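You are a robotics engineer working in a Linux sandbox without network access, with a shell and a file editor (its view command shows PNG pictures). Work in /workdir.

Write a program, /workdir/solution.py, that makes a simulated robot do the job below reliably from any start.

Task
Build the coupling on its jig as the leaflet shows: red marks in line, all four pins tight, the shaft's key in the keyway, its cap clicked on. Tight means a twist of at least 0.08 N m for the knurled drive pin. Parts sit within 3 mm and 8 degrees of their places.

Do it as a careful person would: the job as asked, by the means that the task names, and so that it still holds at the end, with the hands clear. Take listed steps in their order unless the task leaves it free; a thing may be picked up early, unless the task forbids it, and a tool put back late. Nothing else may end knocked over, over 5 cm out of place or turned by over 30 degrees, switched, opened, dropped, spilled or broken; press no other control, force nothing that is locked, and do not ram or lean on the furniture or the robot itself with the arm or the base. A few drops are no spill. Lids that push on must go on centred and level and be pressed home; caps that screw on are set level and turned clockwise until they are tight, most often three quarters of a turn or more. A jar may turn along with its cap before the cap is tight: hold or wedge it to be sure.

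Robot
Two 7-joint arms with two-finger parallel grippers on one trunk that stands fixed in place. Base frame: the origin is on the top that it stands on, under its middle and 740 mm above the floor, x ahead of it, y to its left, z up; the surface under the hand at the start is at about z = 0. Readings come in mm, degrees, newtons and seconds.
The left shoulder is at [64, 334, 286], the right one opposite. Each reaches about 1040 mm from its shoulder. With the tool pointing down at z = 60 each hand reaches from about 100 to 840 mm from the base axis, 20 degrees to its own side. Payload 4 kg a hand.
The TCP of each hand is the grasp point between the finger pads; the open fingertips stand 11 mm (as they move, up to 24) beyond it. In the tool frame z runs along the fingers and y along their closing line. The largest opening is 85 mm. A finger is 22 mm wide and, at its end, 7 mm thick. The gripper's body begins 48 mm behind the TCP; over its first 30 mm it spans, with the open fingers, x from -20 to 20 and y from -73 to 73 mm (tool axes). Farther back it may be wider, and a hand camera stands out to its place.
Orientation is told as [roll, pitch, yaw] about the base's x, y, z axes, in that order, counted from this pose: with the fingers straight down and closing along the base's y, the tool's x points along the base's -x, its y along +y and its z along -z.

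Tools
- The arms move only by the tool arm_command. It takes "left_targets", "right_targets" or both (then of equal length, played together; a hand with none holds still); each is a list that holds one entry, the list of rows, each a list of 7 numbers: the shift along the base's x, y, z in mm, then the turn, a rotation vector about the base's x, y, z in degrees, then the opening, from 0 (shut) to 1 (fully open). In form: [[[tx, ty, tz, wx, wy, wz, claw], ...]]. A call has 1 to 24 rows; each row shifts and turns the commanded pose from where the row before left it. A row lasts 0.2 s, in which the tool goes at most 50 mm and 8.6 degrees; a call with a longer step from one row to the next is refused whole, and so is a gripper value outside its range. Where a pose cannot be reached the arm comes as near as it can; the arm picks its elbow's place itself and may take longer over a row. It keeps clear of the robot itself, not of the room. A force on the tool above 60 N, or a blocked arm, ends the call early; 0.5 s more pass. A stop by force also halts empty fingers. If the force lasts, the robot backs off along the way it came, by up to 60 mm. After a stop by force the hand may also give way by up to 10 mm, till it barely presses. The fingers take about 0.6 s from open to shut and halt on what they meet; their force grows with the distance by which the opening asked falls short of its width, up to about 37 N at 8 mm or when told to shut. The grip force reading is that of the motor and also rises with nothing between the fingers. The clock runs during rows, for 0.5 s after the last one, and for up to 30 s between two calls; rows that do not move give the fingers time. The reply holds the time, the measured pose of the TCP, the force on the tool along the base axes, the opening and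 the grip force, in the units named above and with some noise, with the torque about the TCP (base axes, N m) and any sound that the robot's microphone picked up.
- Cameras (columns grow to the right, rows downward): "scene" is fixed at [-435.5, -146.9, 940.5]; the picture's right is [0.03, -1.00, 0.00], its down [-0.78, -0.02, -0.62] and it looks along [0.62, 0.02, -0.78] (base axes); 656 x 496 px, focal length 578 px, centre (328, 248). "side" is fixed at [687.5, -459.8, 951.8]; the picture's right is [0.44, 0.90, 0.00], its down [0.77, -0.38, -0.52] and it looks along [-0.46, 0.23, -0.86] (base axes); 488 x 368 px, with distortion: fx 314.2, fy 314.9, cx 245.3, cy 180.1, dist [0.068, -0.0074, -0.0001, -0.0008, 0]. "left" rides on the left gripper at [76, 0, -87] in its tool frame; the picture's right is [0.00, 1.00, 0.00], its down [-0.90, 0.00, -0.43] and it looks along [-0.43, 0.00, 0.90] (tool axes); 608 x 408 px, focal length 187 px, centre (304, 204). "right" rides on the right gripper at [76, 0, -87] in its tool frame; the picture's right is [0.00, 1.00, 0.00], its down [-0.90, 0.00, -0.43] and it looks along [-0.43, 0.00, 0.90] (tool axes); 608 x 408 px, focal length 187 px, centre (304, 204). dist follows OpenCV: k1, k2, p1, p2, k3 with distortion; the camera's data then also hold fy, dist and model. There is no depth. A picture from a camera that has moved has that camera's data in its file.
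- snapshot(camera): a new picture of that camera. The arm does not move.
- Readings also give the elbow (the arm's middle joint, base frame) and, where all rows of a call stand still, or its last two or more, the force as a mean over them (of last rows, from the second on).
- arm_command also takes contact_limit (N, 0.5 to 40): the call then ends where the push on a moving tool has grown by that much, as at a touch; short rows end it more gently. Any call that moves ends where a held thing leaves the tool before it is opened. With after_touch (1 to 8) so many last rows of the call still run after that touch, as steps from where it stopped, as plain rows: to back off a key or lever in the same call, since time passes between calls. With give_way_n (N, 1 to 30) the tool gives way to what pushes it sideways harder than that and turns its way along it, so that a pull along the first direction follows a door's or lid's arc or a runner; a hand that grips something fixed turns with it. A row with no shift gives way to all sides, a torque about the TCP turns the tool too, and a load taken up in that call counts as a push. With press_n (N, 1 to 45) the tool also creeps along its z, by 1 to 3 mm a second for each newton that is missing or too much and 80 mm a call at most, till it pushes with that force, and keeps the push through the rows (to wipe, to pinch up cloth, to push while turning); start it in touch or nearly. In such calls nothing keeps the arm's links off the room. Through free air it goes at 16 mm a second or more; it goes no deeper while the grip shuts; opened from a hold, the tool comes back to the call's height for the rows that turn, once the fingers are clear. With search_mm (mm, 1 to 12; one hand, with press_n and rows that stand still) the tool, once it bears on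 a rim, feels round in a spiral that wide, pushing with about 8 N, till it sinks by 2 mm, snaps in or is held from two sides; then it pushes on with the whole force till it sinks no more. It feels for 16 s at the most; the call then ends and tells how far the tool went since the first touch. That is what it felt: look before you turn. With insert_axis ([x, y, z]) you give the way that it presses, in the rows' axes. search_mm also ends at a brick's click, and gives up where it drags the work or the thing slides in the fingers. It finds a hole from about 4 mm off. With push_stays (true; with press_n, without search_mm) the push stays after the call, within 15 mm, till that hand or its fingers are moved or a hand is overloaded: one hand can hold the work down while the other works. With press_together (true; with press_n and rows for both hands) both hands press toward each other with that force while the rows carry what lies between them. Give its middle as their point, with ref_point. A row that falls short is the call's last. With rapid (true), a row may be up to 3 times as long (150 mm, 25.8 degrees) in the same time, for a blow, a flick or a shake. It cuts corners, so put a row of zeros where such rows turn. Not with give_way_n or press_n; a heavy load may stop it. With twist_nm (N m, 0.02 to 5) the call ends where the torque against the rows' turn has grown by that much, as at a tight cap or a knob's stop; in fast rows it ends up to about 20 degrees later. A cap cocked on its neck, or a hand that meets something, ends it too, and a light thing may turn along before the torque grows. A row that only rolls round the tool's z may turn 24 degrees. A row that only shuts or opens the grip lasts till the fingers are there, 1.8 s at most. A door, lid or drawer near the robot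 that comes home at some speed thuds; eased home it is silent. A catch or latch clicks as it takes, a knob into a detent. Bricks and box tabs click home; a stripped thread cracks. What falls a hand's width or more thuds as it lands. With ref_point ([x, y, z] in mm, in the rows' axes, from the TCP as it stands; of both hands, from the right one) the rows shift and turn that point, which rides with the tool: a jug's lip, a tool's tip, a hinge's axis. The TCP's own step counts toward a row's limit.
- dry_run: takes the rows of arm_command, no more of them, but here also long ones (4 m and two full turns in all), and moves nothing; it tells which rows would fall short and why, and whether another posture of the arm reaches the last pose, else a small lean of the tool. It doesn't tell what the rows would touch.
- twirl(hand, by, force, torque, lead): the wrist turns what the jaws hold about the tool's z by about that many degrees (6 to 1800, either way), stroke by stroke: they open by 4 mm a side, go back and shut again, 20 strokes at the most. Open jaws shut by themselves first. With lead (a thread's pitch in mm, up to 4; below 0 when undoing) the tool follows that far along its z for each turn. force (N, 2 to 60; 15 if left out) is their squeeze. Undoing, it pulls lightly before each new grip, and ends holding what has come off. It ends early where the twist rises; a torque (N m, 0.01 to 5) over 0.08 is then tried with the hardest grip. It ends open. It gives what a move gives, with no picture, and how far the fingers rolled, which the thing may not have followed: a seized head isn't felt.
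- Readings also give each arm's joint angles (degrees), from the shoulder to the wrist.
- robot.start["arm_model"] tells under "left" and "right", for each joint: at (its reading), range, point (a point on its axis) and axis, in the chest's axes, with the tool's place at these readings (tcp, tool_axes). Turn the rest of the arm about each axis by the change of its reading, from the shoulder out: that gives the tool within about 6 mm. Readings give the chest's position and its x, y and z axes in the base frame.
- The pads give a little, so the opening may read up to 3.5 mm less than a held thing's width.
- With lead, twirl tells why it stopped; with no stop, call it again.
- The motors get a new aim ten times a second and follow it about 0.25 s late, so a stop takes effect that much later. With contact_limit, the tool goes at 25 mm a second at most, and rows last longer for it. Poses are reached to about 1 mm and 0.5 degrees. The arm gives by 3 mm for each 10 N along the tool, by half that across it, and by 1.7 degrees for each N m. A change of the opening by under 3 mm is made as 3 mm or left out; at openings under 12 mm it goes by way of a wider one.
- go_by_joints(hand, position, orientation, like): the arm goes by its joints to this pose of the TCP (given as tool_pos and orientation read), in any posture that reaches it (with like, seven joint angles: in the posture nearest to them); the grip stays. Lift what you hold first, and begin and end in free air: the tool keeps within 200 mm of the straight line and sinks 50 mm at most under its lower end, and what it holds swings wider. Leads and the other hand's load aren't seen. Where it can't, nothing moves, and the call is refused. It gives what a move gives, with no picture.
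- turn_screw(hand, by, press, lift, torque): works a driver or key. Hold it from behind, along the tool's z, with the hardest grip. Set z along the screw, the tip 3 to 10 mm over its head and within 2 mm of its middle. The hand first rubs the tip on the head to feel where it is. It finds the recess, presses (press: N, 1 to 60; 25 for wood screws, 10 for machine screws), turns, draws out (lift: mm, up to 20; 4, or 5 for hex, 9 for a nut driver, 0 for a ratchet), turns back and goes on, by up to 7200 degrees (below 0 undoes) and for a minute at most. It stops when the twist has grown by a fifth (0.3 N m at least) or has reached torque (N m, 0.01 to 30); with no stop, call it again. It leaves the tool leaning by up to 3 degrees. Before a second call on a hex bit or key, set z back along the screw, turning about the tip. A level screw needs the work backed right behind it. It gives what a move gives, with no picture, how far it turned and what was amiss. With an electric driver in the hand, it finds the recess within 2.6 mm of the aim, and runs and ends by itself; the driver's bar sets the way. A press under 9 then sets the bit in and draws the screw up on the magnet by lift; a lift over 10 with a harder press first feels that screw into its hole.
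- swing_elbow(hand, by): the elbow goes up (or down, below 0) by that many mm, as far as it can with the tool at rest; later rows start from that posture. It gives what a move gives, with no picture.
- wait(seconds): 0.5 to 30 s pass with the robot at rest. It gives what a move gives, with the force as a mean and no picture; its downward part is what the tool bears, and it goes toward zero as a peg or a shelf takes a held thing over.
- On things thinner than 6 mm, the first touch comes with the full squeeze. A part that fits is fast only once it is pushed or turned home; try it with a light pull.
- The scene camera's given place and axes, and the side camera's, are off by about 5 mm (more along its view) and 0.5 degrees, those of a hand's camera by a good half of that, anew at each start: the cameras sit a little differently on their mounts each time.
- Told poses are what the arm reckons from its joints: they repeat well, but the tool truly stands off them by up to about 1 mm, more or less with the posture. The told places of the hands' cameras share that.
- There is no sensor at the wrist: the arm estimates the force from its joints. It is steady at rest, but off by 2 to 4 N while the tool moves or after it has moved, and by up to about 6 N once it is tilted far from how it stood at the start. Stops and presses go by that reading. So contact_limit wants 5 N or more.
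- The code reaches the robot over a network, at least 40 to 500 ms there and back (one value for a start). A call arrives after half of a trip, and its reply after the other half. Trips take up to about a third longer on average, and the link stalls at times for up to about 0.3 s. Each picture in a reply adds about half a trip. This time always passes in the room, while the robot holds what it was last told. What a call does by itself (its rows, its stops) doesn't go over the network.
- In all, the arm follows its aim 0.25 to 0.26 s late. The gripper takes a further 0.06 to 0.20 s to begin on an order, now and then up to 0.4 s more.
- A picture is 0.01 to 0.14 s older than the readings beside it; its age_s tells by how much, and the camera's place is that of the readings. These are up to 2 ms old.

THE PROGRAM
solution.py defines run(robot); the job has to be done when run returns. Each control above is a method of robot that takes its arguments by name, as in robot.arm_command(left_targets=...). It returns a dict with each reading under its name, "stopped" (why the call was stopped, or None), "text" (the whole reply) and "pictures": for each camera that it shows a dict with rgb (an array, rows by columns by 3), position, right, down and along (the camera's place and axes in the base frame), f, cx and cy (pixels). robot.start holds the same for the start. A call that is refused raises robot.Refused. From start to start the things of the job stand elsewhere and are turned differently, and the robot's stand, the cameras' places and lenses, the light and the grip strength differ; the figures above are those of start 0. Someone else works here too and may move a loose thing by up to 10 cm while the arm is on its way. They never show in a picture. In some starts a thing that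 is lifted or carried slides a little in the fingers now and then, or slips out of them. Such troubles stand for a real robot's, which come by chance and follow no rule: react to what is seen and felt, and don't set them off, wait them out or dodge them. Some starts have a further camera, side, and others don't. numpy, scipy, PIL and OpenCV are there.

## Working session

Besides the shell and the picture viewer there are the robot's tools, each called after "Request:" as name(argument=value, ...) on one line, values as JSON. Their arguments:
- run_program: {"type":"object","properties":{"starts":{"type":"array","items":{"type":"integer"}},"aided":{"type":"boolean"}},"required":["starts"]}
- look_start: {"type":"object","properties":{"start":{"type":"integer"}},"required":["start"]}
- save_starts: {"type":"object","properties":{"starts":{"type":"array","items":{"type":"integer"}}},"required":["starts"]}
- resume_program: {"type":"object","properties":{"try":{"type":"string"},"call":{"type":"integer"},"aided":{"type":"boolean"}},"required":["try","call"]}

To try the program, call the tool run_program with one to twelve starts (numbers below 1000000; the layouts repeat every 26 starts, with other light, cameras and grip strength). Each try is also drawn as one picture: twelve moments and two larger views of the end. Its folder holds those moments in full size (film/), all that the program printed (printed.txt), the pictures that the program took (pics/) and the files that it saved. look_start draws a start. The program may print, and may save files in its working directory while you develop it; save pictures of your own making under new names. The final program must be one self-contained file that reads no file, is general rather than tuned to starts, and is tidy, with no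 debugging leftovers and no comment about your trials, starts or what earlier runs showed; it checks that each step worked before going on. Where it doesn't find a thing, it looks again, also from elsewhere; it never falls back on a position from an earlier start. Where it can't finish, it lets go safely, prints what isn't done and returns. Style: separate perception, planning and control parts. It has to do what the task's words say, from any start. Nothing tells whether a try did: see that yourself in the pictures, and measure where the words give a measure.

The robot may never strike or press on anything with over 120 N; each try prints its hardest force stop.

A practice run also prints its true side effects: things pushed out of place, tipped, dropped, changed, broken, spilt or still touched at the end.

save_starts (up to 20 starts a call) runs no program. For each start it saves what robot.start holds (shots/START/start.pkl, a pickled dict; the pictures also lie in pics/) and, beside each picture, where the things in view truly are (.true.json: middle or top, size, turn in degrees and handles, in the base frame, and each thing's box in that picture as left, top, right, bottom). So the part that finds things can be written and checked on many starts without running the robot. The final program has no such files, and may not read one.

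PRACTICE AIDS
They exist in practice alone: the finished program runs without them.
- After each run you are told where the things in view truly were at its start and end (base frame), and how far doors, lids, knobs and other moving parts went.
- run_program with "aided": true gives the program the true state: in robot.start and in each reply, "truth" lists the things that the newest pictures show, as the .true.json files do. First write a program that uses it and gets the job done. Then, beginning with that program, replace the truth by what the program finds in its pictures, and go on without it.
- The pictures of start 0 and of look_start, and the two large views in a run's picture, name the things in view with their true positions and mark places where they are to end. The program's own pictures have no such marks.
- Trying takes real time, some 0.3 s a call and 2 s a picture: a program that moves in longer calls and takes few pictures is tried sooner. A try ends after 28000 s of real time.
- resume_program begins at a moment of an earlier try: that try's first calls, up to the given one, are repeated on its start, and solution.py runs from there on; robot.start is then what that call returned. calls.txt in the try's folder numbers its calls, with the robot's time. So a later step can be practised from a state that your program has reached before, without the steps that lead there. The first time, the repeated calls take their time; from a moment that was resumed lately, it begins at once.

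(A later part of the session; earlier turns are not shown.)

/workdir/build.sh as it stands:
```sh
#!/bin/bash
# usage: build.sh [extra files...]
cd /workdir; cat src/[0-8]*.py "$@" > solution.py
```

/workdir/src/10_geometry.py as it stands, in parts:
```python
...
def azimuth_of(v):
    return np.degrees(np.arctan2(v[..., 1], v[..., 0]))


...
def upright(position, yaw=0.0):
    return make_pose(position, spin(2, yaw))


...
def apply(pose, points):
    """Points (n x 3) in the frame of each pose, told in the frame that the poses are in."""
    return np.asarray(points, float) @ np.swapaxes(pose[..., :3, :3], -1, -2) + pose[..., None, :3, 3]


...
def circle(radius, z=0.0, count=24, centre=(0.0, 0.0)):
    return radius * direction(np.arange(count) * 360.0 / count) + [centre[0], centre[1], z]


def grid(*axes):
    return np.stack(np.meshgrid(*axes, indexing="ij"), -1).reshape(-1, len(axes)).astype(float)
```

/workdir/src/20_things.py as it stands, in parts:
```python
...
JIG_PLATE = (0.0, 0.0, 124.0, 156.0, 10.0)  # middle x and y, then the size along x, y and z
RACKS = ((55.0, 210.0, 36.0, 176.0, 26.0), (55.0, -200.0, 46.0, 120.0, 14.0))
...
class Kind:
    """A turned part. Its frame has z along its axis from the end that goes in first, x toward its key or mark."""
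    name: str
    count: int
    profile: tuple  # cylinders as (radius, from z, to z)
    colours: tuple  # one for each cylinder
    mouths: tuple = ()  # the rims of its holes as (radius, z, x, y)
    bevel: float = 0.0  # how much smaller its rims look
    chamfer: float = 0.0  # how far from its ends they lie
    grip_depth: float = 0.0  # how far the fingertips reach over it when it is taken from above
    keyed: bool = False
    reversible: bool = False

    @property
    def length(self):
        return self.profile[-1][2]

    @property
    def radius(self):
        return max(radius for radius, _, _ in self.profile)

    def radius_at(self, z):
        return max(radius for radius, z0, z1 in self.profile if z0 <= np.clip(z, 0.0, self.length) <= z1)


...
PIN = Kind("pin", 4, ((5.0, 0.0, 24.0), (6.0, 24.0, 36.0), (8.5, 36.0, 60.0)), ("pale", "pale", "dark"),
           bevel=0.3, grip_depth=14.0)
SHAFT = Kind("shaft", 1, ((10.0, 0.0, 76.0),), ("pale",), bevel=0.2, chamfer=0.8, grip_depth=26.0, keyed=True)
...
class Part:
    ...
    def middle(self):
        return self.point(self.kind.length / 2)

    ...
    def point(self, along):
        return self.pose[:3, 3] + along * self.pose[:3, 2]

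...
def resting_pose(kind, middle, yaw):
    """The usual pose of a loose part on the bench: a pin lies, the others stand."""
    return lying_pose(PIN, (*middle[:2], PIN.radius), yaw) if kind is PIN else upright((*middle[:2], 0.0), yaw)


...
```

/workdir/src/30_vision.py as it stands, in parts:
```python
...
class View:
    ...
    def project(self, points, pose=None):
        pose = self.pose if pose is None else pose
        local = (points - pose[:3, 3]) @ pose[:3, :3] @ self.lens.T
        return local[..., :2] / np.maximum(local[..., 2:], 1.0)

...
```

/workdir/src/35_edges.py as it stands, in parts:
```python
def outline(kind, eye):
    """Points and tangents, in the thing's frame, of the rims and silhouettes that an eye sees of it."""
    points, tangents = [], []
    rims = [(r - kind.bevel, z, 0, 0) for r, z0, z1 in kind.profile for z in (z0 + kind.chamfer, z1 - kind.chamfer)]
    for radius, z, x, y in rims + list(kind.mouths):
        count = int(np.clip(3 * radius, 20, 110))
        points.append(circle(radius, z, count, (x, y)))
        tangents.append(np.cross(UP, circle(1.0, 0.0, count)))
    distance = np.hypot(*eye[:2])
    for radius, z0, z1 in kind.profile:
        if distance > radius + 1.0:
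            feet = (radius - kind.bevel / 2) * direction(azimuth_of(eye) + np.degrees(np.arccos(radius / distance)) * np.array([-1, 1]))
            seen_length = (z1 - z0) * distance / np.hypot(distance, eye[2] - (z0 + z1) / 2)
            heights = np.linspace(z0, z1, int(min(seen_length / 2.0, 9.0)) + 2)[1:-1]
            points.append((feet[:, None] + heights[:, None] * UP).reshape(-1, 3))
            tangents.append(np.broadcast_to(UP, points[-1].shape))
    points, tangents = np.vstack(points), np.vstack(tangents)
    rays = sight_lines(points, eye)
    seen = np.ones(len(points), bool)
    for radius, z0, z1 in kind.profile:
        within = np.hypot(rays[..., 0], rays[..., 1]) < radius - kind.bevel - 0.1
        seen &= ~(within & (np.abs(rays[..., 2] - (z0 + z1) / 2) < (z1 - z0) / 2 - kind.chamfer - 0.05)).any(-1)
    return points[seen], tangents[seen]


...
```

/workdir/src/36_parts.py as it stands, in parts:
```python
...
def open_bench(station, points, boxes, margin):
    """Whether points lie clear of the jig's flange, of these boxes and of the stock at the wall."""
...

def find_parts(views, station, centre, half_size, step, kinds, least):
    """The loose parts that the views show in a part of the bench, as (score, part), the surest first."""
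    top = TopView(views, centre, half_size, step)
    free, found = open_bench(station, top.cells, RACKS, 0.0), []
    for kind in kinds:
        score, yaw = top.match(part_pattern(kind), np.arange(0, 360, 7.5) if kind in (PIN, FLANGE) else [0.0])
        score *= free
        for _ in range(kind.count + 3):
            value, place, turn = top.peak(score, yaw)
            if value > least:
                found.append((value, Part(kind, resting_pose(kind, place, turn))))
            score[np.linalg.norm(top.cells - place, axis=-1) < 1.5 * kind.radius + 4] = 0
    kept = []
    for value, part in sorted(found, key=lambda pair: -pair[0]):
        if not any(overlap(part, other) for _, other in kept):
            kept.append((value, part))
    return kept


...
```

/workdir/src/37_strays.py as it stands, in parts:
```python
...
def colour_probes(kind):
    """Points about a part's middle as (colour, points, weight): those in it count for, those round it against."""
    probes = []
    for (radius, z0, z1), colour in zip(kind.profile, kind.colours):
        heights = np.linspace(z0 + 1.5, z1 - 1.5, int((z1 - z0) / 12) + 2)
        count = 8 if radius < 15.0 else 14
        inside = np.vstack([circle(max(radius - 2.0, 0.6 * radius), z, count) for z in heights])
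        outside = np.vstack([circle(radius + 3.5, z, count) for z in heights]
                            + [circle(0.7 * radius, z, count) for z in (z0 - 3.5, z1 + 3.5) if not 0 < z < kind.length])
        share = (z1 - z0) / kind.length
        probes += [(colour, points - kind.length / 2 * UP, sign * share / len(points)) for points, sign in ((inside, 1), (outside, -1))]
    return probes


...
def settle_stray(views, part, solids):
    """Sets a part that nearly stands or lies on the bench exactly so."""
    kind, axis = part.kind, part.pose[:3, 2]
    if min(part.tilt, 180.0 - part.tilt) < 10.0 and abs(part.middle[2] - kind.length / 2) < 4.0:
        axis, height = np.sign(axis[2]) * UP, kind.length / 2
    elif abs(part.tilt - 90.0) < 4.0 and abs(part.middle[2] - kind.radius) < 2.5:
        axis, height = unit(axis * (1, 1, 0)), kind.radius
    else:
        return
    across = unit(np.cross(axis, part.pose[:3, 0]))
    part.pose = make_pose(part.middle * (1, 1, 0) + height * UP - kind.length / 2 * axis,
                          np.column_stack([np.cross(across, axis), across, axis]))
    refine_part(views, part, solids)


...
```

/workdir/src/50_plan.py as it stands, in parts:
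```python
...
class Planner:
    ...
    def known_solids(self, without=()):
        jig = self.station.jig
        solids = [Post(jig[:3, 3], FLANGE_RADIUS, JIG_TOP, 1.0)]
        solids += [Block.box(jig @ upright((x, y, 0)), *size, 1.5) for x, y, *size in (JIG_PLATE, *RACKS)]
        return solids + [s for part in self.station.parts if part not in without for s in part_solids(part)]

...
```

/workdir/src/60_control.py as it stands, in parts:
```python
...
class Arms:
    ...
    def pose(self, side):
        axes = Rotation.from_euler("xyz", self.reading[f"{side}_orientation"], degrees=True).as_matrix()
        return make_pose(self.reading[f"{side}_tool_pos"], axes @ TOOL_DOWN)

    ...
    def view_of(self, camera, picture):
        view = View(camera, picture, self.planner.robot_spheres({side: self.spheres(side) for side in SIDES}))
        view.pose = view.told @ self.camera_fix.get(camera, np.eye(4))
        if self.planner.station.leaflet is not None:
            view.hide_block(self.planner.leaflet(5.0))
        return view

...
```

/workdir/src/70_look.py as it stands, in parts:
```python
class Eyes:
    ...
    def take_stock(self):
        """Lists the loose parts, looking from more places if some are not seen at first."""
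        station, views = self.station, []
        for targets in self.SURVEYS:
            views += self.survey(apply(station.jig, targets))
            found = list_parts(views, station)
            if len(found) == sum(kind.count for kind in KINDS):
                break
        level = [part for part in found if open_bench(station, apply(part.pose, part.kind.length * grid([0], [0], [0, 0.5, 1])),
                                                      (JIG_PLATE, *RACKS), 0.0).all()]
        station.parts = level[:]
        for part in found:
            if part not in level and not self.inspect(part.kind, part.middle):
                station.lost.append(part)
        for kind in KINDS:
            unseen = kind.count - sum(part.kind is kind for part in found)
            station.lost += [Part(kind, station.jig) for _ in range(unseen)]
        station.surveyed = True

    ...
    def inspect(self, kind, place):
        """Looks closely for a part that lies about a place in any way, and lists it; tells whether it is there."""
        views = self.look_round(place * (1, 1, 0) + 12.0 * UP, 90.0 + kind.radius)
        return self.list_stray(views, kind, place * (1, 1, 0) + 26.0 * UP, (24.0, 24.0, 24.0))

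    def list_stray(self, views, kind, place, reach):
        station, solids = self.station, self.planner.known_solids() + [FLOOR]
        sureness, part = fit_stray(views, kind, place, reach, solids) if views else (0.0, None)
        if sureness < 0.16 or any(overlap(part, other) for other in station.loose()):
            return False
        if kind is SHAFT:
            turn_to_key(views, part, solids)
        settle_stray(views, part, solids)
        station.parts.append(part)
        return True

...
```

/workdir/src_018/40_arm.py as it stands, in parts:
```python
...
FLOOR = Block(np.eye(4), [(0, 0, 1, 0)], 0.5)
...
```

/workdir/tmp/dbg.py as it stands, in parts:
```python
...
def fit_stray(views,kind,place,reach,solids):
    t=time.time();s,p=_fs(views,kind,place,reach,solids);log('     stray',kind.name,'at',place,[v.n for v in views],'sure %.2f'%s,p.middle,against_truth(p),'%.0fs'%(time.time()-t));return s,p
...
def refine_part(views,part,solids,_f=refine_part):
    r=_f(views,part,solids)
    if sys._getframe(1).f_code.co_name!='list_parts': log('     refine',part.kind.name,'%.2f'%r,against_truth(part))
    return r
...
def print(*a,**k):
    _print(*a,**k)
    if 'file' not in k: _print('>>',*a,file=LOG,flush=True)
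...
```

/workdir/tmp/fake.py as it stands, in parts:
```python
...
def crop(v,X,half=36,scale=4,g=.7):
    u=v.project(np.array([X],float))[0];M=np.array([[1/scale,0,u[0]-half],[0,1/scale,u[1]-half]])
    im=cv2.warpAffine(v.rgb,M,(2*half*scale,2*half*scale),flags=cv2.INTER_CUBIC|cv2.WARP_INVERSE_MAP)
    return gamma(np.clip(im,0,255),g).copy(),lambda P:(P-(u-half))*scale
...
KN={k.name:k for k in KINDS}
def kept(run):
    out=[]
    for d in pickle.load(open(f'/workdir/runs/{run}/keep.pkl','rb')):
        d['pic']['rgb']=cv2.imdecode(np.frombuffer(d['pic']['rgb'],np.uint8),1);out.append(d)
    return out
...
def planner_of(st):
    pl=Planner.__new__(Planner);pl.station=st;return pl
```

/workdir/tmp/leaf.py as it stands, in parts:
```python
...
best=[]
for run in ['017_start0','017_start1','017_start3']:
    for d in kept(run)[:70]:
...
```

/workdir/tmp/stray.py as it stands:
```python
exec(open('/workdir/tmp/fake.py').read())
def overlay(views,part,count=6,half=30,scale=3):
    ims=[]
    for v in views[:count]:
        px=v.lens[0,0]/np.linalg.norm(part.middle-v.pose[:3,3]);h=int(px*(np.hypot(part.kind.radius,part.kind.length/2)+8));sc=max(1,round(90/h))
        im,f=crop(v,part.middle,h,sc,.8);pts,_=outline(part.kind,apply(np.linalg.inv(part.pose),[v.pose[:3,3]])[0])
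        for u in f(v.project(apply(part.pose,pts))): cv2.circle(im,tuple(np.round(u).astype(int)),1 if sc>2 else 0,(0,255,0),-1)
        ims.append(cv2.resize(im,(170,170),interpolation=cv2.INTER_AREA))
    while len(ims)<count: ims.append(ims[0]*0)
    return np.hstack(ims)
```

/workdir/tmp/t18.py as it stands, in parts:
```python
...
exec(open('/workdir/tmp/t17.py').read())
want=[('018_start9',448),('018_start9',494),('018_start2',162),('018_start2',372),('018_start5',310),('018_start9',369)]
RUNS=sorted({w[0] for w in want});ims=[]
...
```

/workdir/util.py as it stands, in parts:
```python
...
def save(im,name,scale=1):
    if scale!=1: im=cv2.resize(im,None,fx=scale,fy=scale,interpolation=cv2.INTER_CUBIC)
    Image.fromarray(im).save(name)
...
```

Request:
run_program(starts=[7,8,4], aided=true)

```text
start 7: the program ran to its end; ended at 1603 s after 465 calls; force stops 0; side effects: none; picture: runs/019_start7/film.png
truly, at the start (base frame, mm): buffer bush middle [348.0, -275.0, 12.0], turned -92.0 degrees; buffer bush middle [198.0, -600.0, 12.0], turned -76.0 degrees; buffer bush middle [352.0, -136.0, 12.0], turned -180.0 degrees; buffer bush middle [356.0, -398.0, 12.0], turned -178.0 degrees; centring spigot middle [4.0, -77.0, 17.0], turned 90.0 degrees; bronze spacer middle [300.0, -64.0, 5.0], turned -80.0 degrees; coupling flange middle [420.0, 189.0, 15.0], turned -64.0 degrees; keyed shaft middle [250.0, -122.0, 38.0], turned -38.0 degrees; shaft cap middle [309.0, -127.0, 9.0], turned -53.0 degrees; knurled drive pin middle [145.0, -35.0, 9.0], turned 142.0 degrees; knurled drive pin middle [279.0, -374.0, 9.0], turned 124.0 degrees; knurled drive pin middle [400.0, -462.0, 9.0], turned 162.0 degrees; knurled drive pin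 middle [169.0, -277.0, 9.0], turned -109.0 degrees; leaflet middle [495.0, -201.0, 133.0], turned -93.0 degrees
truly, at the end (base frame, mm): buffer bush middle [282.0, -251.0, 58.0], turned -135.0 degrees; buffer bush middle [219.0, -252.0, 58.0], turned 165.0 degrees; buffer bush middle [281.0, -189.0, 58.0], turned 166.0 degrees; centring spigot middle [250.0, -220.0, 63.0], turned 106.0 degrees; bronze spacer middle [250.0, -220.0, 67.0], turned -79.0 degrees; coupling flange middle [250.0, -220.0, 87.0], turned -89.0 degrees; keyed shaft middle [248.0, -220.0, 118.0], turned -88.0 degrees; shaft cap middle [250.0, -220.0, 150.0], turned -20.0 degrees; knurled drive pin middle [219.0, -190.0, 80.0], turned 98.0 degrees; knurled drive pin middle [219.0, -252.0, 80.0], turned -75.0 degrees; knurled drive pin middle [281.0, -189.0, 80.0], turned 72.0 degrees; knurled drive pin middle [282.0, -251.0, 80.0], turned -21.0 degrees
The coupling is built.

start 8: the program ran to its end; ended at 1307 s after 390 calls; force stops 0; side effects: none; picture: runs/019_start8/film.png
truly, at the start (base frame, mm): buffer bush middle [428.0, -431.0, 12.0], turned -143.0 degrees; buffer bush middle [126.0, -117.0, 12.0], turned -103.0 degrees; buffer bush middle [351.0, -392.0, 12.0], turned 82.0 degrees; buffer bush middle [262.0, -552.0, 12.0], turned -50.0 degrees; centring spigot middle [168.0, -331.0, 17.0], turned 15.0 degrees; bronze spacer middle [402.0, -156.0, 5.0], turned 62.0 degrees; coupling flange middle [223.0, 204.0, 15.0], turned 84.0 degrees; keyed shaft middle [176.0, -245.0, 38.0], turned 53.0 degrees; shaft cap middle [109.0, -174.0, 9.0], turned -61.0 degrees; knurled drive pin middle [258.0, -44.0, 9.0], turned 172.0 degrees; knurled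 drive pin middle [277.0, -379.0, 9.0], turned -36.0 degrees; knurled drive pin middle [325.0, -455.0, 9.0], turned 118.0 degrees; knurled drive pin middle [378.0, -229.0, 9.0], turned 156.0 degrees; leaflet middle [573.0, -304.0, 133.0], turned -86.0 degrees
truly, at the end (base frame, mm): buffer bush middle [282.0, -251.0, 58.0], turned -105.0 degrees; buffer bush middle [219.0, -251.0, 58.0], turned -15.0 degrees; buffer bush middle [281.0, -188.0, 58.0], turned 135.0 degrees; buffer bush middle [219.0, -189.0, 58.0], turned 16.0 degrees; centring spigot middle [250.0, -220.0, 63.0], turned -15.0 degrees; bronze spacer middle [250.0, -220.0, 67.0], turned 79.0 degrees; coupling flange middle [250.0, -220.0, 87.0], turned -89.0 degrees; keyed shaft middle [249.0, -220.0, 118.0], turned -92.0 degrees; shaft cap middle [250.0, -220.0, 150.0], turned -33.0 degrees; knurled drive pin middle [281.0, -189.0, 80.0], turned 45.0 degrees; knurled drive pin middle [219.0, -189.0, 80.0], turned 126.0 degrees; knurled drive pin middle [282.0, -251.0, 80.0], turned -34.0 degrees; knurled drive pin middle [220.0, -252.0, 80.0], turned -75.0 degrees; spot drill middle [340.0, 805.0, 48.0], turned 90.0 degrees
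The coupling is built.

start 4: the program ran to its end; ended at 1832 s after 573 calls; force stops 0; side effects: none; picture: runs/019_start4/film.png
truly, at the start (base frame, mm): buffer bush middle [111.0, -101.0, 12.0], turned 67.0 degrees; buffer bush middle [374.0, -535.0, 12.0], turned -130.0 degrees; buffer bush middle [135.0, -350.0, 12.0], turned -80.0 degrees; buffer bush middle [337.0, -191.0, 12.0], turned 41.0 degrees; centring spigot middle [44.0, -184.0, 17.0], turned 142.0 degrees; bronze spacer middle [221.0, 88.0, 5.0], turned -30.0 degrees; coupling flange middle [305.0, 273.0, 15.0], turned -57.0 degrees; keyed shaft middle [129.0, -213.0, 38.0], turned 83.0 degrees; shaft cap middle [273.0, 5.0, 9.0], turned -131.0 degrees; knurled drive pin middle [345.0, -277.0, 9.0], turned -68.0 degrees; knurled drive pin middle [270.0, -472.0, 9.0], turned -22.0 degrees; knurled drive pin middle [468.0, -396.0, 9.0], turned -32.0 degrees; knurled drive pin middle [322.0, -402.0, 9.0], turned -153.0 degrees; leaflet middle [506.0, -81.0, 133.0], turned -91.0 degrees; coupling carton middle [640.0, -740.0, 65.0], turned -93.0 degrees; buffer box middle [650.0, 240.0, 26.0], turned -82.0 degrees
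truly, at the end (base frame, mm): buffer bush middle [281.0, -251.0, 58.0], turned 165.0 degrees; buffer bush middle [281.0, -189.0, 58.0], turned -45.0 degrees; buffer bush middle [219.0, -189.0, 58.0], turned -105.0 degrees; centring spigot middle [250.0, -220.0, 63.0], turned -172.0 degrees; bronze spacer middle [250.0, -220.0, 67.0], turned 31.0 degrees; coupling flange middle [250.0, -220.0, 87.0], turned -90.0 degrees; keyed shaft middle [249.0, -220.0, 118.0], turned -92.0 degrees; shaft cap middle [250.0, -220.0, 150.0], turned -133.0 degrees; knurled drive pin middle [281.0, -189.0, 80.0], turned 4.0 degrees; knurled drive pin middle [219.0, -189.0, 80.0], turned -111.0 degrees; knurled drive pin middle [281.0, -251.0, 80.0], turned -61.0 degrees; knurled drive pin middle [219.0, -251.0, 80.0], turned -73.0 degrees
put in pin 3: the left arm was stopped on its way: stopped (left hand): the held thing left the tool; the commanded pose is now the measured one
The pin was found again.
put in pin 3: the right arm was stopped on its way: stopped (right hand): the held thing left the tool; the commanded pose is now the measured one
The pin was found again.
put in pin 4: the right arm was stopped on its way: stopped (right hand): the held thing left the tool; the commanded pose is now the measured one
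The pin was found again.
The coupling is built.
```

```bash
cd /workdir && grep -h -E "stray|spots|seat |>>" runs/019*/log.txt | cut -c1-190; echo; grep -h "refine" runs/019*/log.txt | awk '{print $2,$3}' | sort | awk '{a[$1]=a[$1]" "$2} END{for(k in a) print k,a[k]}'; grep -h "in hand" runs/019*/log.txt | cut -c14-60 | paste - - - ; grep -c "insert arm" runs/019*/log.txt
```

```text
>> put in pin 3: the left arm was stopped on its way: stopped (left hand): the held thing left the tool; the commanded pose is now the measured one
     seat pin 0.16 False err [-0.7 62.6  0. ] tilt 0/0
     seat pin 0.13 False err [ 0.1 62.9  0. ] tilt 0/0
     spots [array([ 352.4, -273.7,    0. ]), array([ 202.4, -285.7,    0. ]), array([ 196.4, -150.7,    0. ])]
     stray pin at [ 352.4 -273.7   26. ] [293, 295, 297, 299] sure 0.33 [ 367.3 -267.4    7.4] err [ 1.3  1.6 -1.6] tilt 84/90 2s
>> The pin was found again.
>> put in pin 3: the right arm was stopped on its way: stopped (right hand): the held thing left the tool; the commanded pose is now the measured one
     seat pin 0.17 False err [-1.1 61.8  0. ] tilt 0/0
     seat pin 0.23 False err [-0.4 62.2  0. ] tilt 0/0
     spots [array([ 357.9, -175.7,    0. ]), array([ 300.9, -283.7,    0. ]), array([ 195.9, -154.7,    0. ])]
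     stray pin at [ 357.9 -175.7   26. ] [361, 363, 366, 368] sure 0.32 [ 372.4 -184.4    8.2] err [ 1.4  0.6 -0.8] tilt 85/90 2s
>> The pin was found again.
>> put in pin 4: the right arm was stopped on its way: stopped (right hand): the held thing left the tool; the commanded pose is now the measured one
     spots [array([ 306.6, -380.7,    0. ]), array([ 201.6, -281.7,    0. ]), array([ 198.6, -503.7,    0. ])]
     stray pin at [ 306.6 -380.7   26. ] [429, 431, 434, 437] sure 0.33 [ 322.9 -382.1    8.5] err [-0.1  0.9 -0.5] tilt 83/90 1s
>> The pin was found again.
>> The coupling is built.
>> The coupling is built.
>> The coupling is built.

flange  0.64 0.67 0.67 0.68 0.74 0.77
spigot  0.65 0.65 0.67 0.83
spacer  0.73 0.75 0.80
cap  0.84 0.89 0.94
shaft  0.08 0.13 0.16 0.19 0.19 0.21 0.23 0.40 0.44 0.47 0.50 0.50 0.50 0.52 0.52 0.56 0.57 0.60 0.60 0.61 0.62 0.63 0.64 0.65 0.65 0.66 0.69 0.74 0.79
bush  0.64 0.70 0.70 0.71 0.74 0.76 0.76 0.78 0.78 0.79 0.80 0.87 0.87
pin  0.09 0.11 0.19 0.20 0.20 0.23 0.29 0.30 0.31 0.31 0.33 0.33 0.34 0.34 0.35 0.36 0.36 0.37 0.37 0.37 0.38 0.38 0.38 0.39 0.39 0.40 0.40 0.40 0.40 0.41 0.41 0.41 0.42 0.42 0.42 0.42 0.42 0.43 0.43 0.44 0.44 0.44 0.45 0.45 0.45 0.45 0.45 0.45 0.47 0.47 0.51 0.51 0.51 0.52 0.53 0.54 0.54 0.54 0.55 0.56
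err [-0.1  0.5 -0. ] tilt 0/0 base [ 250.5 -219	err [-0.3  0.7  0.1] tilt 0/0 base [ 250.3 -219	err [-1.1 -0.5 -0.4] tilt 0/0 base [ 249.5 -220
err [-0.   0.  -0.6] tilt 0/1 base [ 250.3 -219	err [ 0.1 -0.2 -0. ] tilt 0/0 base [ 250.3 -219	err [-0.2  0.5 -0.6] tilt 0/0 base [ 250.1 -219
err [ 0.9  0.6 -1.1] tilt 0/0 yaw 0 base [ 250.	err [-0.3  1.1 -0.8] tilt 0/3 base [ 250.6 -219	err [-1.   0.  -1.3] tilt 0/0 base [ 250.7 -220
err [ 0.1  0.6 -2.8] tilt 0/0 base [ 251.  -218	err [ 0.1 -0.6  1. ] tilt 0/1 base [ 249.9 -219	err [2.4 0.2 0.1] tilt 0/0 yaw -1 base [ 249.9 
err [0.4 0.2 0. ] tilt 0/0 base [ 250.2 -218.6]	err [-0.3  0.1  0. ] tilt 0/0 base [ 249.5 -219	err [-1.3  0.1  0.2] tilt 0/1 base [ 249.9 -220
err [-0.5  0.2 -1.1] tilt 0/0 base [ 250.3 -219	err [ 0.4 -0.  -0.4] tilt 0/1 base [ 250.4 -219	err [-0.6  1.1 -0.1] tilt 0/0 base [ 249.8 -219
err [ 0.1  0.1 -0.2] tilt 0/0 base [ 249.8 -220	err [-0.2 -0.3 -1.2] tilt 0/0 yaw 0 base [ 249.	err [ 0.   0.  -1.6] tilt 0/0 base [ 250.4 -219
err [-0.  -0.1 -2.1] tilt 0/1 base [ 250.4 -219	err [-0.3  0.   1. ] tilt 0/1 base [ 249.9 -218	err [0.2 0.5 0.2] tilt 0/1 base [ 249.7 -218.1]
err [ 0.7 -0.5 -0.6] tilt 0/0 yaw 0 base [ 249.	err [-0.5 -0.3 -0.1] tilt 0/0 base [ 249.9 -220	err [0.6 0.2 0. ] tilt 0/0 base [ 249.6 -220.1]
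err [0.2 0.7 0.8] tilt 0/1 base [ 249.3 -219.8]	err [-0.7 -0.5  0.5] tilt 0/0 base [ 249.3 -219	err [-1.   0.6  0.2] tilt 0/1 base [ 249.3 -219
err [-0.5  0.2 -0.1] tilt 0/0 base [ 249.3 -219	err [ 0.8  0.1 -0.4] tilt 0/0 base [ 249.1 -221	err [ 0.1 -0.2 -0.3] tilt 0/0 yaw 0 base [ 249.
err [-0.2 -0.5 -1.6] tilt 0/0 base [ 249.3 -219	err [ 0.3 -0.1 -0.4] tilt 1/1 base [ 251.  -220	err [ 0.3 -0.7 -1.4] tilt 0/1 base [ 249.3 -222
err [-0.2  0.6  0.3] tilt 0/1 base [ 249.8 -218	err [ 1.5  0.4 -0.3] tilt 0/0 yaw -1 base [ 249	err [-0.5 -0.3 -0.3] tilt 0/0 base [ 249.4 -220
runs/019_start4/log.txt:0
runs/019_start7/log.txt:1
runs/019_start8/log.txt:3
```

```bash
cd /workdir && echo "INJECT=dict(bush=.4,spigot=.7,spacer=.7,flange=.6,pin=.3,shaft=.7,cap=.7);MAXDROPS=9" > tmp/inj.py && ./build.sh tmp/dbg.py tmp/inj.py
```

```text
(no output)
```

```bash
cd /workdir && grep -h -B1 "refine pin" runs/019*/log.txt | grep -v "^--" | cut -c1-70 | awk '/look/{n=$1" "$4} /refine/{print n,$3,$4,$5,$6,$7,$8,$9,$10}' | paste - - | column -t -s$'\t' | head -32; cat > tmp/t24.py <<'EOF'
exec(open('/workdir/tmp/stray.py').read())
K={d['n']:d for d in kept('019_start4')}
rows=[]
for ns in ([293,295,297,299],[429,431,434,437]):
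    V=[view_of(K[n])[0] for n in ns];st=view_of(K[ns[0]])[1];X=np.array([367,-268,8.5]) if ns[0]==293 else np.array([323,-382,8.5])
    sol=planner_of(st).known_solids()+[FLOOR]
    s,p=fit_stray(V,PIN,X,(10,10,10),sol);p.pose=resting_pose(PIN,p.middle,azimuth_of(p.pose[:3,2]));print(s,refine_part(V,p,sol),p.middle)
    ims=[]
    for v in V:
        im,f=crop(v,p.middle,38,4,.6);pts,_=outline(PIN,apply(np.linalg.inv(p.pose),[v.pose[:3,3]])[0])
        for u in f(v.project(apply(p.pose,pts))): cv2.circle(im,tuple(np.round(u).astype(int)),1,(0,255,0),-1)
        ims.append(im)
    rows.append(np.hstack(ims))
save(np.vstack(rows),'tmp/a.png')
EOF
python3 tmp/t24.py
```

```text
0.32636121076506536 0.4123006833712984 [ 368.04 -267.95    8.5 ]
0.3167031355899015 0.34963325183374083 [ 323.57 -382.47    8.5 ]bash: column: command not found
```

View /workdir/tmp/a.png

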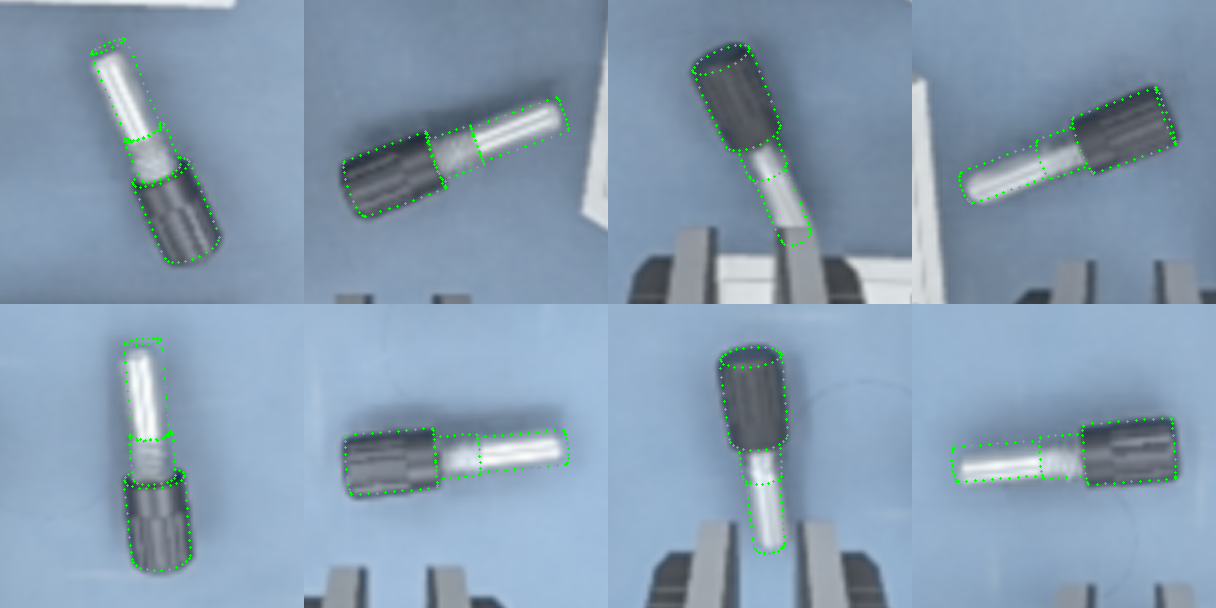

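```bash
cd /workdir && cat > tmp/t25.py <<'EOF'
exec(open('/workdir/tmp/stray.py').read())
import dataclasses
C=[]
for run in ('019_start4','019_start7','019_start8','018_start5','018_start6','018_start8','017_start0','017_start1','017_start3'):
    for d in kept(run):
        if d['by']!='confirm': continue
        v,st=None,None
        for n,p,f in d['parts']:
            P=Part(KN[n],p)
            if n=='pin' and not f and np.linalg.norm(apply(np.linalg.inv(d['tool']),[P.middle])[0]-(0,0,70))<45:
                T=[t for t in d['truth'] if t['name']=='knurled drive pin' and np.linalg.norm(t['centre']-P.middle)<6 and t['tilt']==90]
                if T:
                    v,st=view_of(d);q=[x for x in st.parts if x.pose is p][0];C.append((v,resting_pose(PIN,P.middle,azimuth_of(p[:3,2])),planner_of(st).known_solids([q]),T[0]['centre']))
print(len(C))
for prof in (PIN.profile,((4.2,1.5,24),(5.5,24,36),(8.5,36,60)),((3.6,1.5,24),(5.2,24,36),(8.5,36,60)),((3.6,2.2,24),(5.,24,36),(8.5,36,60)),((3.,2.2,24),(5.,24,36),(8.5,36,60)),((8.5,36,60),)):
  for bev,ch in((.3,0),(.3,.6)):
    k=dataclasses.replace(PIN,profile=prof,bevel=bev,chamfer=ch);S=[];E=[];N=[]
    for v,P,sol,c in C:
        p=Part(k,P);s=refine_part([v],p,sol);S.append(s);E.append((p.middle-c)@p.pose[:3,:3])
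        N.append(refine_part([v],Part(k,P@upright((0,14,-12))),sol))
    E=np.array(E);print(prof[:2],bev,ch,'share',np.percentile(S,[0,10,50]),'neg',np.percentile(N,[50,90,100]),'bias',E.mean(0)[1:],'sd',E.std(0)[1:])
EOF
python3 tmp/t25.py
```

```text
62
((5.0, 0.0, 24.0), (6.0, 24.0, 36.0)) 0.3 0 share [0.31 0.37 0.44] neg [0.18 0.25 0.32] bias [ 0.3  -0.93] sd [0.92 1.04]
((5.0, 0.0, 24.0), (6.0, 24.0, 36.0)) 0.3 0.6 share [0.36 0.39 0.44] neg [0.17 0.23 0.35] bias [ 0.33 -1.14] sd [0.8  1.19]
((4.2, 1.5, 24), (5.5, 24, 36)) 0.3 0 share [0.38 0.45 0.53] neg [0.18 0.25 0.34] bias [ 0.26 -1.08] sd [0.81 1.15]
((4.2, 1.5, 24), (5.5, 24, 36)) 0.3 0.6 share [0.38 0.44 0.52] neg [0.17 0.24 0.35] bias [ 0.24 -1.6 ] sd [0.75 1.13]
((3.6, 1.5, 24), (5.2, 24, 36)) 0.3 0 share [0.37 0.43 0.53] neg [0.18 0.23 0.33] bias [ 0.25 -1.11] sd [0.79 1.18]
((3.6, 1.5, 24), (5.2, 24, 36)) 0.3 0.6 share [0.39 0.43 0.5 ] neg [0.16 0.25 0.36] bias [ 0.26 -1.63] sd [0.78 1.18]
((3.6, 2.2, 24), (5.0, 24, 36)) 0.3 0 share [0.37 0.44 0.53] neg [0.18 0.26 0.39] bias [ 0.28 -1.29] sd [0.76 1.12]
((3.6, 2.2, 24), (5.0, 24, 36)) 0.3 0.6 share [0.4  0.46 0.52] neg [0.17 0.25 0.38] bias [ 0.25 -1.75] sd [0.78 1.09]
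((3.0, 2.2, 24), (5.0, 24, 36)) 0.3 0 share [0.37 0.42 0.52] neg [0.17 0.24 0.36] bias [ 0.26 -1.3 ] sd [0.88 1.03]
((3.0, 2.2, 24), (5.0, 24, 36)) 0.3 0.6 share [0.39 0.42 0.51] neg [0.17 0.26 0.36] bias [ 0.27 -1.79] sd [0.86 1.03]
((8.5, 36, 60),) 0.3 0 share [0.42 0.47 0.56] neg [0.25 0.4  0.45] bias [ 0.18 -1.06] sd [0.76 1.11]
((8.5, 36, 60),) 0.3 0.6 share [0.36 0.47 0.55] neg [0.25 0.36 0.45] bias [ 0.25 -0.67] sd [0.78 1.43]
```

```bash
cd /workdir && python3 - <<'EOF'
def sub(path,old,new,count=1):
    s=open(path).read();assert s.count(old)>=1,(path,old);open(path,'w').write(s.replace(old,new,count))
sub('src/20_things.py','''    bevel: float = 0.0 ''','''    looks: tuple = ()  # its profile as pictures show it, where polished metal mirrors the bench
    bevel: float = 0.0 ''')
sub('src/20_things.py','''           bevel=0.3, grip_depth=14.0)''','''           looks=((4.2, 1.0, 23.5), (5.5, 23.5, 35.5), (8.5, 35.5, 59.5)), bevel=0.3, grip_depth=14.0)''')
s=open('src/35_edges.py').read()
s=s.replace("    points, tangents = [], []\n    rims","    points, tangents, profile = [], [], kind.looks or kind.profile\n    rims").replace("in kind.profile","in profile")
open('src/35_edges.py','w').write(s)
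sub('src/37_strays.py','zip(kind.profile, kind.colours)','zip(kind.looks or kind.profile, kind.colours)')
sub('src/37_strays.py','''min(part.tilt, 180.0 - part.tilt) < 10.0 and''','''min(part.tilt, 180.0 - part.tilt) < 12.0 and''')
sub('src/37_strays.py','''abs(part.tilt - 90.0) < 4.0 and abs(part.middle[2] - kind.radius) < 2.5''','''abs(part.tilt - 90.0) < 12.0 and abs(part.middle[2] - kind.radius) < 4.0''')
sub('src/37_strays.py','"""Sets a part that nearly stands or lies on the bench exactly so."""','"""Sets a part that nearly stands or lies on the open bench exactly so."""')
sub('src/36_parts.py','''def find_parts(views''','''def in_the_open(station, part):
    """Whether nothing but the bench is under a part."""
    axis = np.array([part.point(z) for z in np.linspace(0.0, part.kind.length, 5)])
    return open_bench(station, axis, (JIG_PLATE, *RACKS), 0.0).all()


def find_parts(views''')
sub('src/70_look.py','''        level = [part for part in found if open_bench(station, apply(part.pose, part.kind.length * grid([0], [0], [0, 0.5, 1])),
                                                      (JIG_PLATE, *RACKS), 0.0).all()]
        station.parts = level[:]
        for part in found:
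            if part not in level and not self.inspect(part.kind, part.middle):
''','''        station.parts = [part for part in found if in_the_open(station, part)]
        for part in found:
            if not in_the_open(station, part) and not self.inspect(part.kind, part.middle):
''')
sub('src/70_look.py','''        settle_stray(views, part, solids)
''','''        if in_the_open(station, part):
            settle_stray(views, part, solids)
''')
EOF
sed -i 's/p.pose=resting_pose/print(p.tilt,p.middle);p.pose=resting_pose/' tmp/t24.py; python3 tmp/t24.py;  ./build.sh tmp/dbg.py tmp/inj.py
```

```text
86.97009633762555 [ 367.06 -267.67    8.55]
0.35991950518960586 0.4617117117117117 [ 367.33 -267.79    8.5 ]
83.55965319464931 [ 322.48 -382.47    8.88]
0.3458318921022637 0.3561320754716981 [ 323.06 -382.      8.5 ]
```

Request:
run_program(starts=[9,11,12,13], aided=true)

```text
start 9: the program ran to its end; ended at 950 s after 356 calls; force stops 0; side effects: buffer on the floor; picture: runs/020_start9/film.png
truly, at the start (base frame, mm): buffer bush middle [525.0, -381.0, 12.0], turned 65.0 degrees; buffer bush middle [554.0, -550.0, 12.0], turned -72.0 degrees; buffer bush middle [601.0, -489.0, 12.0], turned 51.0 degrees; buffer bush middle [313.0, -398.0, 12.0], turned 152.0 degrees; centring spigot middle [266.0, -141.0, 17.0], turned -9.0 degrees; bronze spacer middle [138.0, -286.0, 5.0], turned -120.0 degrees; coupling flange middle [176.0, 50.0, 15.0], turned 23.0 degrees; keyed shaft middle [84.0, -254.0, 38.0], turned 169.0 degrees; shaft cap middle [438.0, -154.0, 9.0], turned 167.0 degrees; knurled drive pin middle [475.0, -347.0, 9.0], turned 123.0 degrees; knurled drive pin middle [226.0, -344.0, 9.0], turned 96.0 degrees; knurled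 drive pin middle [469.0, -409.0, 9.0], turned 83.0 degrees; knurled drive pin middle [424.0, -294.0, 15.0], turned -65.0 degrees; leaflet middle [560.0, -85.0, 133.0], turned -46.0 degrees
truly, at the end (base frame, mm): buffer bush middle [332.0, -306.0, 58.0], turned 19.0 degrees; buffer bush middle [2654.0, -1840.0, -729.0], turned 136.0 degrees; buffer bush middle [377.0, -262.0, 58.0], turned 118.0 degrees; buffer bush middle [332.0, -218.0, 58.0], turned -99.0 degrees; centring spigot middle [266.0, -141.0, 17.0], turned -9.0 degrees; bronze spacer middle [138.0, -286.0, 5.0], turned -120.0 degrees; coupling flange middle [176.0, 50.0, 15.0], turned 23.0 degrees; keyed shaft middle [84.0, -254.0, 38.0], turned 169.0 degrees; shaft cap middle [438.0, -154.0, 9.0], turned 167.0 degrees; knurled drive pin middle [475.0, -357.0, 9.0], turned -93.0 degrees; knurled drive pin middle [226.0, -344.0, 9.0], turned 96.0 degrees; knurled drive pin middle [469.0, -409.0, 9.0], turned 83.0 degrees; knurled drive pin middle [424.0, -295.0, 15.0], turned -72.0 degrees; buffer box middle [290.0, 346.0, 26.0], turned -37.0 degrees
put in bush 2: INJECTED drop at [ 546. -392.   31.] tilt 0 from jig 250
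The bush was found again.
put in bush 2: INJECTED drop at [ 452. -342.   60.] tilt 0 from jig 145
The bush was found again.
put in bush 2: INJECTED drop at [ 504. -305.   32.] tilt 0 from jig 178
The bush was found again.
put in bush 4: INJECTED drop at [ 395. -279.  102.] tilt 12 from jig 66
The bush was found again.
put in bush 4: the hand did not get hold of the bush
put in bush 4: the bush is not where it was
The bush was found again.
put in bush 4: no way to bring a bush to its place
The bush was found again.
put in bush 4: no way to bring a bush to its place
The bush was found again.
put in bush 4: the hand did not get hold of the bush
Not done: put in bush 4; put in the spigot; put on the spacer; put on the flange, red marks in line; put in pin 1; put in pin 2; put in pin 3; put in pin 4; tighten pin 1; tighten pin 2; tighten pin 3; tighten pin 4; put in the shaft, key in the keyway; click on the cap

start 11: the program ran to its end; ended at 2116 s after 790 calls; force stops 0; side effects: none; picture: runs/020_start11/film.png
truly, at the start (base frame, mm): buffer bush middle [239.0, 366.0, 12.0], turned 160.0 degrees; buffer bush middle [338.0, 166.0, 12.0], turned 100.0 degrees; buffer bush middle [96.0, 236.0, 12.0], turned -107.0 degrees; buffer bush middle [270.0, 46.0, 12.0], turned -168.0 degrees; centring spigot middle [294.0, 226.0, 17.0], turned 80.0 degrees; bronze spacer middle [258.0, 422.0, 5.0], turned 86.0 degrees; coupling flange middle [256.0, 588.0, 15.0], turned -139.0 degrees; keyed shaft middle [30.0, 219.0, 38.0], turned -26.0 degrees; shaft cap middle [213.0, 136.0, 9.0], turned -78.0 degrees; knurled drive pin middle [333.0, 299.0, 9.0], turned -48.0 degrees; knurled drive pin middle [256.0, -155.0, 9.0], turned 40.0 degrees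; knurled drive pin middle [49.0, 159.0, 9.0], turned -138.0 degrees; knurled drive pin middle [295.0, 112.0, 9.0], turned 41.0 degrees; leaflet middle [493.0, 179.0, 133.0], turned -84.0 degrees; buffer box middle [600.0, 690.0, 26.0], turned -82.0 degrees
truly, at the end (base frame, mm): 
put in bush 2: INJECTED drop at [301.  73.  30.] tilt 0 from jig 187
The bush was found again.
put in bush 2: the right arm was stopped on its way: stopped (right hand): the held thing left the tool; the commanded pose is now the measured one
The bush was found again.
put in bush 2: INJECTED drop at [314.   3.  40.] tilt 43 from jig 255
The bush was found again.
put on the spacer: INJECTED drop at [228. 361.  23.] tilt 1 from jig 134
The spacer was found again.
put on the spacer: INJECTED drop at [199. 230. 101.] tilt 0 from jig 0
The spacer was found again.
put on the spacer: INJECTED drop at [260.  97.  76.] tilt 13 from jig 146
The spacer was not found.
put on the spacer: no spacer is in sight
The spacer was not found.
put on the spacer: no spacer is in sight
The spacer was not found.
put on the spacer: no spacer is in sight
Not done: put on the spacer; put on the flange, red marks in line; put in pin 1; put in pin 2; put in pin 3; put in pin 4; tighten pin 1; tighten pin 2; tighten pin 3; tighten pin 4; put in the shaft, key in the keyway; click on the cap

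start 12: the program ran to its end; ended at 1229 s after 424 calls; force stops 0; side effects: none; picture: runs/020_start12/film.png
truly, at the start (base frame, mm): buffer bush middle [627.0, -371.0, 12.0], turned 153.0 degrees; buffer bush middle [569.0, -289.0, 12.0], turned -168.0 degrees; buffer bush middle [495.0, -292.0, 12.0], turned -179.0 degrees; buffer bush middle [478.0, -206.0, 12.0], turned -61.0 degrees; centring spigot middle [156.0, -77.0, 17.0], turned 51.0 degrees; bronze spacer middle [224.0, -118.0, 5.0], turned 114.0 degrees; coupling flange middle [162.0, 63.0, 15.0], turned 117.0 degrees; keyed shaft middle [16.0, -184.0, 38.0], turned 174.0 degrees; shaft cap middle [258.0, -32.0, 9.0], turned 144.0 degrees; knurled drive pin middle [708.0, -459.0, 9.0], turned -32.0 degrees; knurled drive pin middle [301.0, -568.0, 9.0], turned -115.0 degrees; knurled drive pin middle [353.0, -486.0, 9.0], turned 127.0 degrees; knurled drive pin middle [563.0, -421.0, 9.0], turned -70.0 degrees; leaflet middle [587.0, -58.0, 133.0], turned -34.0 degrees
truly, at the end (base frame, mm): buffer bush middle [333.0, -218.0, 58.0], turned -86.0 degrees; buffer bush middle [376.0, -262.0, 58.0], turned -92.0 degrees; buffer bush middle [289.0, -261.0, 58.0], turned -29.0 degrees; buffer bush middle [332.0, -306.0, 58.0], turned -69.0 degrees; centring spigot middle [339.0, -264.0, 71.0], turned 76.0 degrees; bronze spacer middle [224.0, -118.0, 5.0], turned 114.0 degrees; coupling flange middle [162.0, 63.0, 15.0], turned 117.0 degrees; keyed shaft middle [16.0, -184.0, 38.0], turned 174.0 degrees; shaft cap middle [258.0, -32.0, 9.0], turned 144.0 degrees; knurled drive pin middle [708.0, -459.0, 9.0], turned -32.0 degrees; knurled drive pin middle [301.0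, -568.0, 9.0], turned -115.0 degrees; knurled drive pin middle [353.0, -486.0, 9.0], turned 127.0 degrees; knurled drive pin middle [563.0, -421.0, 9.0], turned -70.0 degrees; buffer box middle [290.0, 346.0, 26.0], turned -37.0 degrees
put in bush 1: INJECTED drop at [ 420. -248.   98.] tilt 0 from jig 88
The bush was found again.
put in bush 2: INJECTED drop at [ 489. -289.   32.] tilt 0 from jig 158
The bush was found again.
put in bush 2: INJECTED drop at [ 417. -283.   90.] tilt 0 from jig 87
The bush was found again.
put in the spigot: the hand did not get hold of the spigot
put in the spigot: INJECTED drop at [ 332. -261.   95.] tilt 0 from jig 2
The spigot was found again.
put in the spigot: no way to bring a spigot to its place
The spigot was found again.
put in the spigot: no way to bring a spigot to its place
The spigot was found again.
put in the spigot: no way to bring a spigot to its place
The spigot was found again.
put in the spigot: no way to bring a spigot to its place
Not done: put in the spigot; put on the spacer; put on the flange, red marks in line; put in pin 1; put in pin 2; put in pin 3; put in pin 4; tighten pin 1; tighten pin 2; tighten pin 3; tighten pin 4; put in the shaft, key in the keyway; click on the cap

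start 13: the program ran to its end; ended at 2322 s after 764 calls; force stops 0; side effects: none; picture: runs/020_start13/film.png
truly, at the start (base frame, mm): buffer bush middle [201.0, -108.0, 12.0], turned 148.0 degrees; buffer bush middle [391.0, -175.0, 12.0], turned 61.0 degrees; buffer bush middle [281.0, -547.0, 12.0], turned -52.0 degrees; buffer bush middle [305.0, -416.0, 12.0], turned -45.0 degrees; centring spigot middle [200.0, -290.0, 17.0], turned 96.0 degrees; bronze spacer middle [325.0, -82.0, 5.0], turned 86.0 degrees; coupling flange middle [199.0, 118.0, 15.0], turned -5.0 degrees; keyed shaft middle [209.0, -357.0, 38.0], turned -63.0 degrees; shaft cap middle [256.0, -142.0, 9.0], turned 139.0 degrees; knurled drive pin middle [258.0, -453.0, 9.0], turned -137.0 degrees; knurled drive pin middle [487.0, -254.0, 9.0], turned -95.0 degrees; knurled drive pin middle [349.0, -570.0, 9.0], turned -20.0 degrees; knurled drive pin middle [540.0, -274.0, 9.0], turned -151.0 degrees; leaflet middle [581.0, -38.0, 133.0], turned -34.0 degrees
truly, at the end (base frame, mm): buffer bush middle [377.0, -262.0, 58.0], turned -163.0 degrees; buffer bush middle [332.0, -305.0, 58.0], turned -176.0 degrees; buffer bush middle [332.0, -218.0, 58.0], turned 23.0 degrees; buffer bush middle [288.0, -262.0, 58.0], turned -18.0 degrees; centring spigot middle [346.0, -258.0, 72.0], turned 111.0 degrees; bronze spacer middle [325.0, -82.0, 5.0], turned 86.0 degrees; coupling flange middle [199.0, 118.0, 15.0], turned -5.0 degrees; keyed shaft middle [209.0, -357.0, 38.0], turned -63.0 degrees; shaft cap middle [256.0, -142.0, 9.0], turned 139.0 degrees; knurled drive pin middle [258.0, -453.0, 9.0], turned -137.0 degrees; knurled drive pin middle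 [487.0, -254.0, 9.0], turned -95.0 degrees; knurled drive pin middle [349.0, -570.0, 9.0], turned -20.0 degrees; knurled drive pin middle [540.0, -274.0, 9.0], turned -151.0 degrees; buffer box middle [290.0, 346.0, 26.0], turned -37.0 degrees
put in bush 1: INJECTED drop at [ 431. -242.   96.] tilt 0 from jig 101
The bush was found again.
put in bush 1: INJECTED drop at [ 434. -241.   96.] tilt 0 from jig 104
The bush was found again.
put in bush 1: INJECTED drop at [ 422. -209.   32.] tilt 90 from jig 105
The bush was found again.
put in bush 1: INJECTED drop at [ 431. -163.   31.] tilt 90 from jig 140
The bush was found again.
put in bush 1: INJECTED drop at [ 431. -163.   32.] tilt 0 from jig 140
The bush was found again.
put in bush 2: INJECTED drop at [ 380. -135.   32.] tilt 0 from jig 136
The bush was found again.
put in bush 2: INJECTED drop at [282. -24.  32.] tilt 0 from jig 244
The bush was found again.
put in the spigot: INJECTED drop at [ 330. -263.   95.] tilt 0 from jig 2
The spigot was found again.
put in the spigot: no way to bring a spigot to its place
The spigot was not found.
put in the spigot: no spigot is in sight
The spigot was found again.
put in the spigot: no way to bring a spigot to its place
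The spigot was found again.
put in the spigot: no way to bring a spigot to its place
The spigot was found again.
put in the spigot: no way to bring a spigot to its place
Not done: put in the spigot; put on the spacer; put on the flange, red marks in line; put in pin 1; put in pin 2; put in pin 3; put in pin 4; tighten pin 1; tighten pin 2; tighten pin 3; tighten pin 4; put in the shaft, key in the keyway; click on the cap
```

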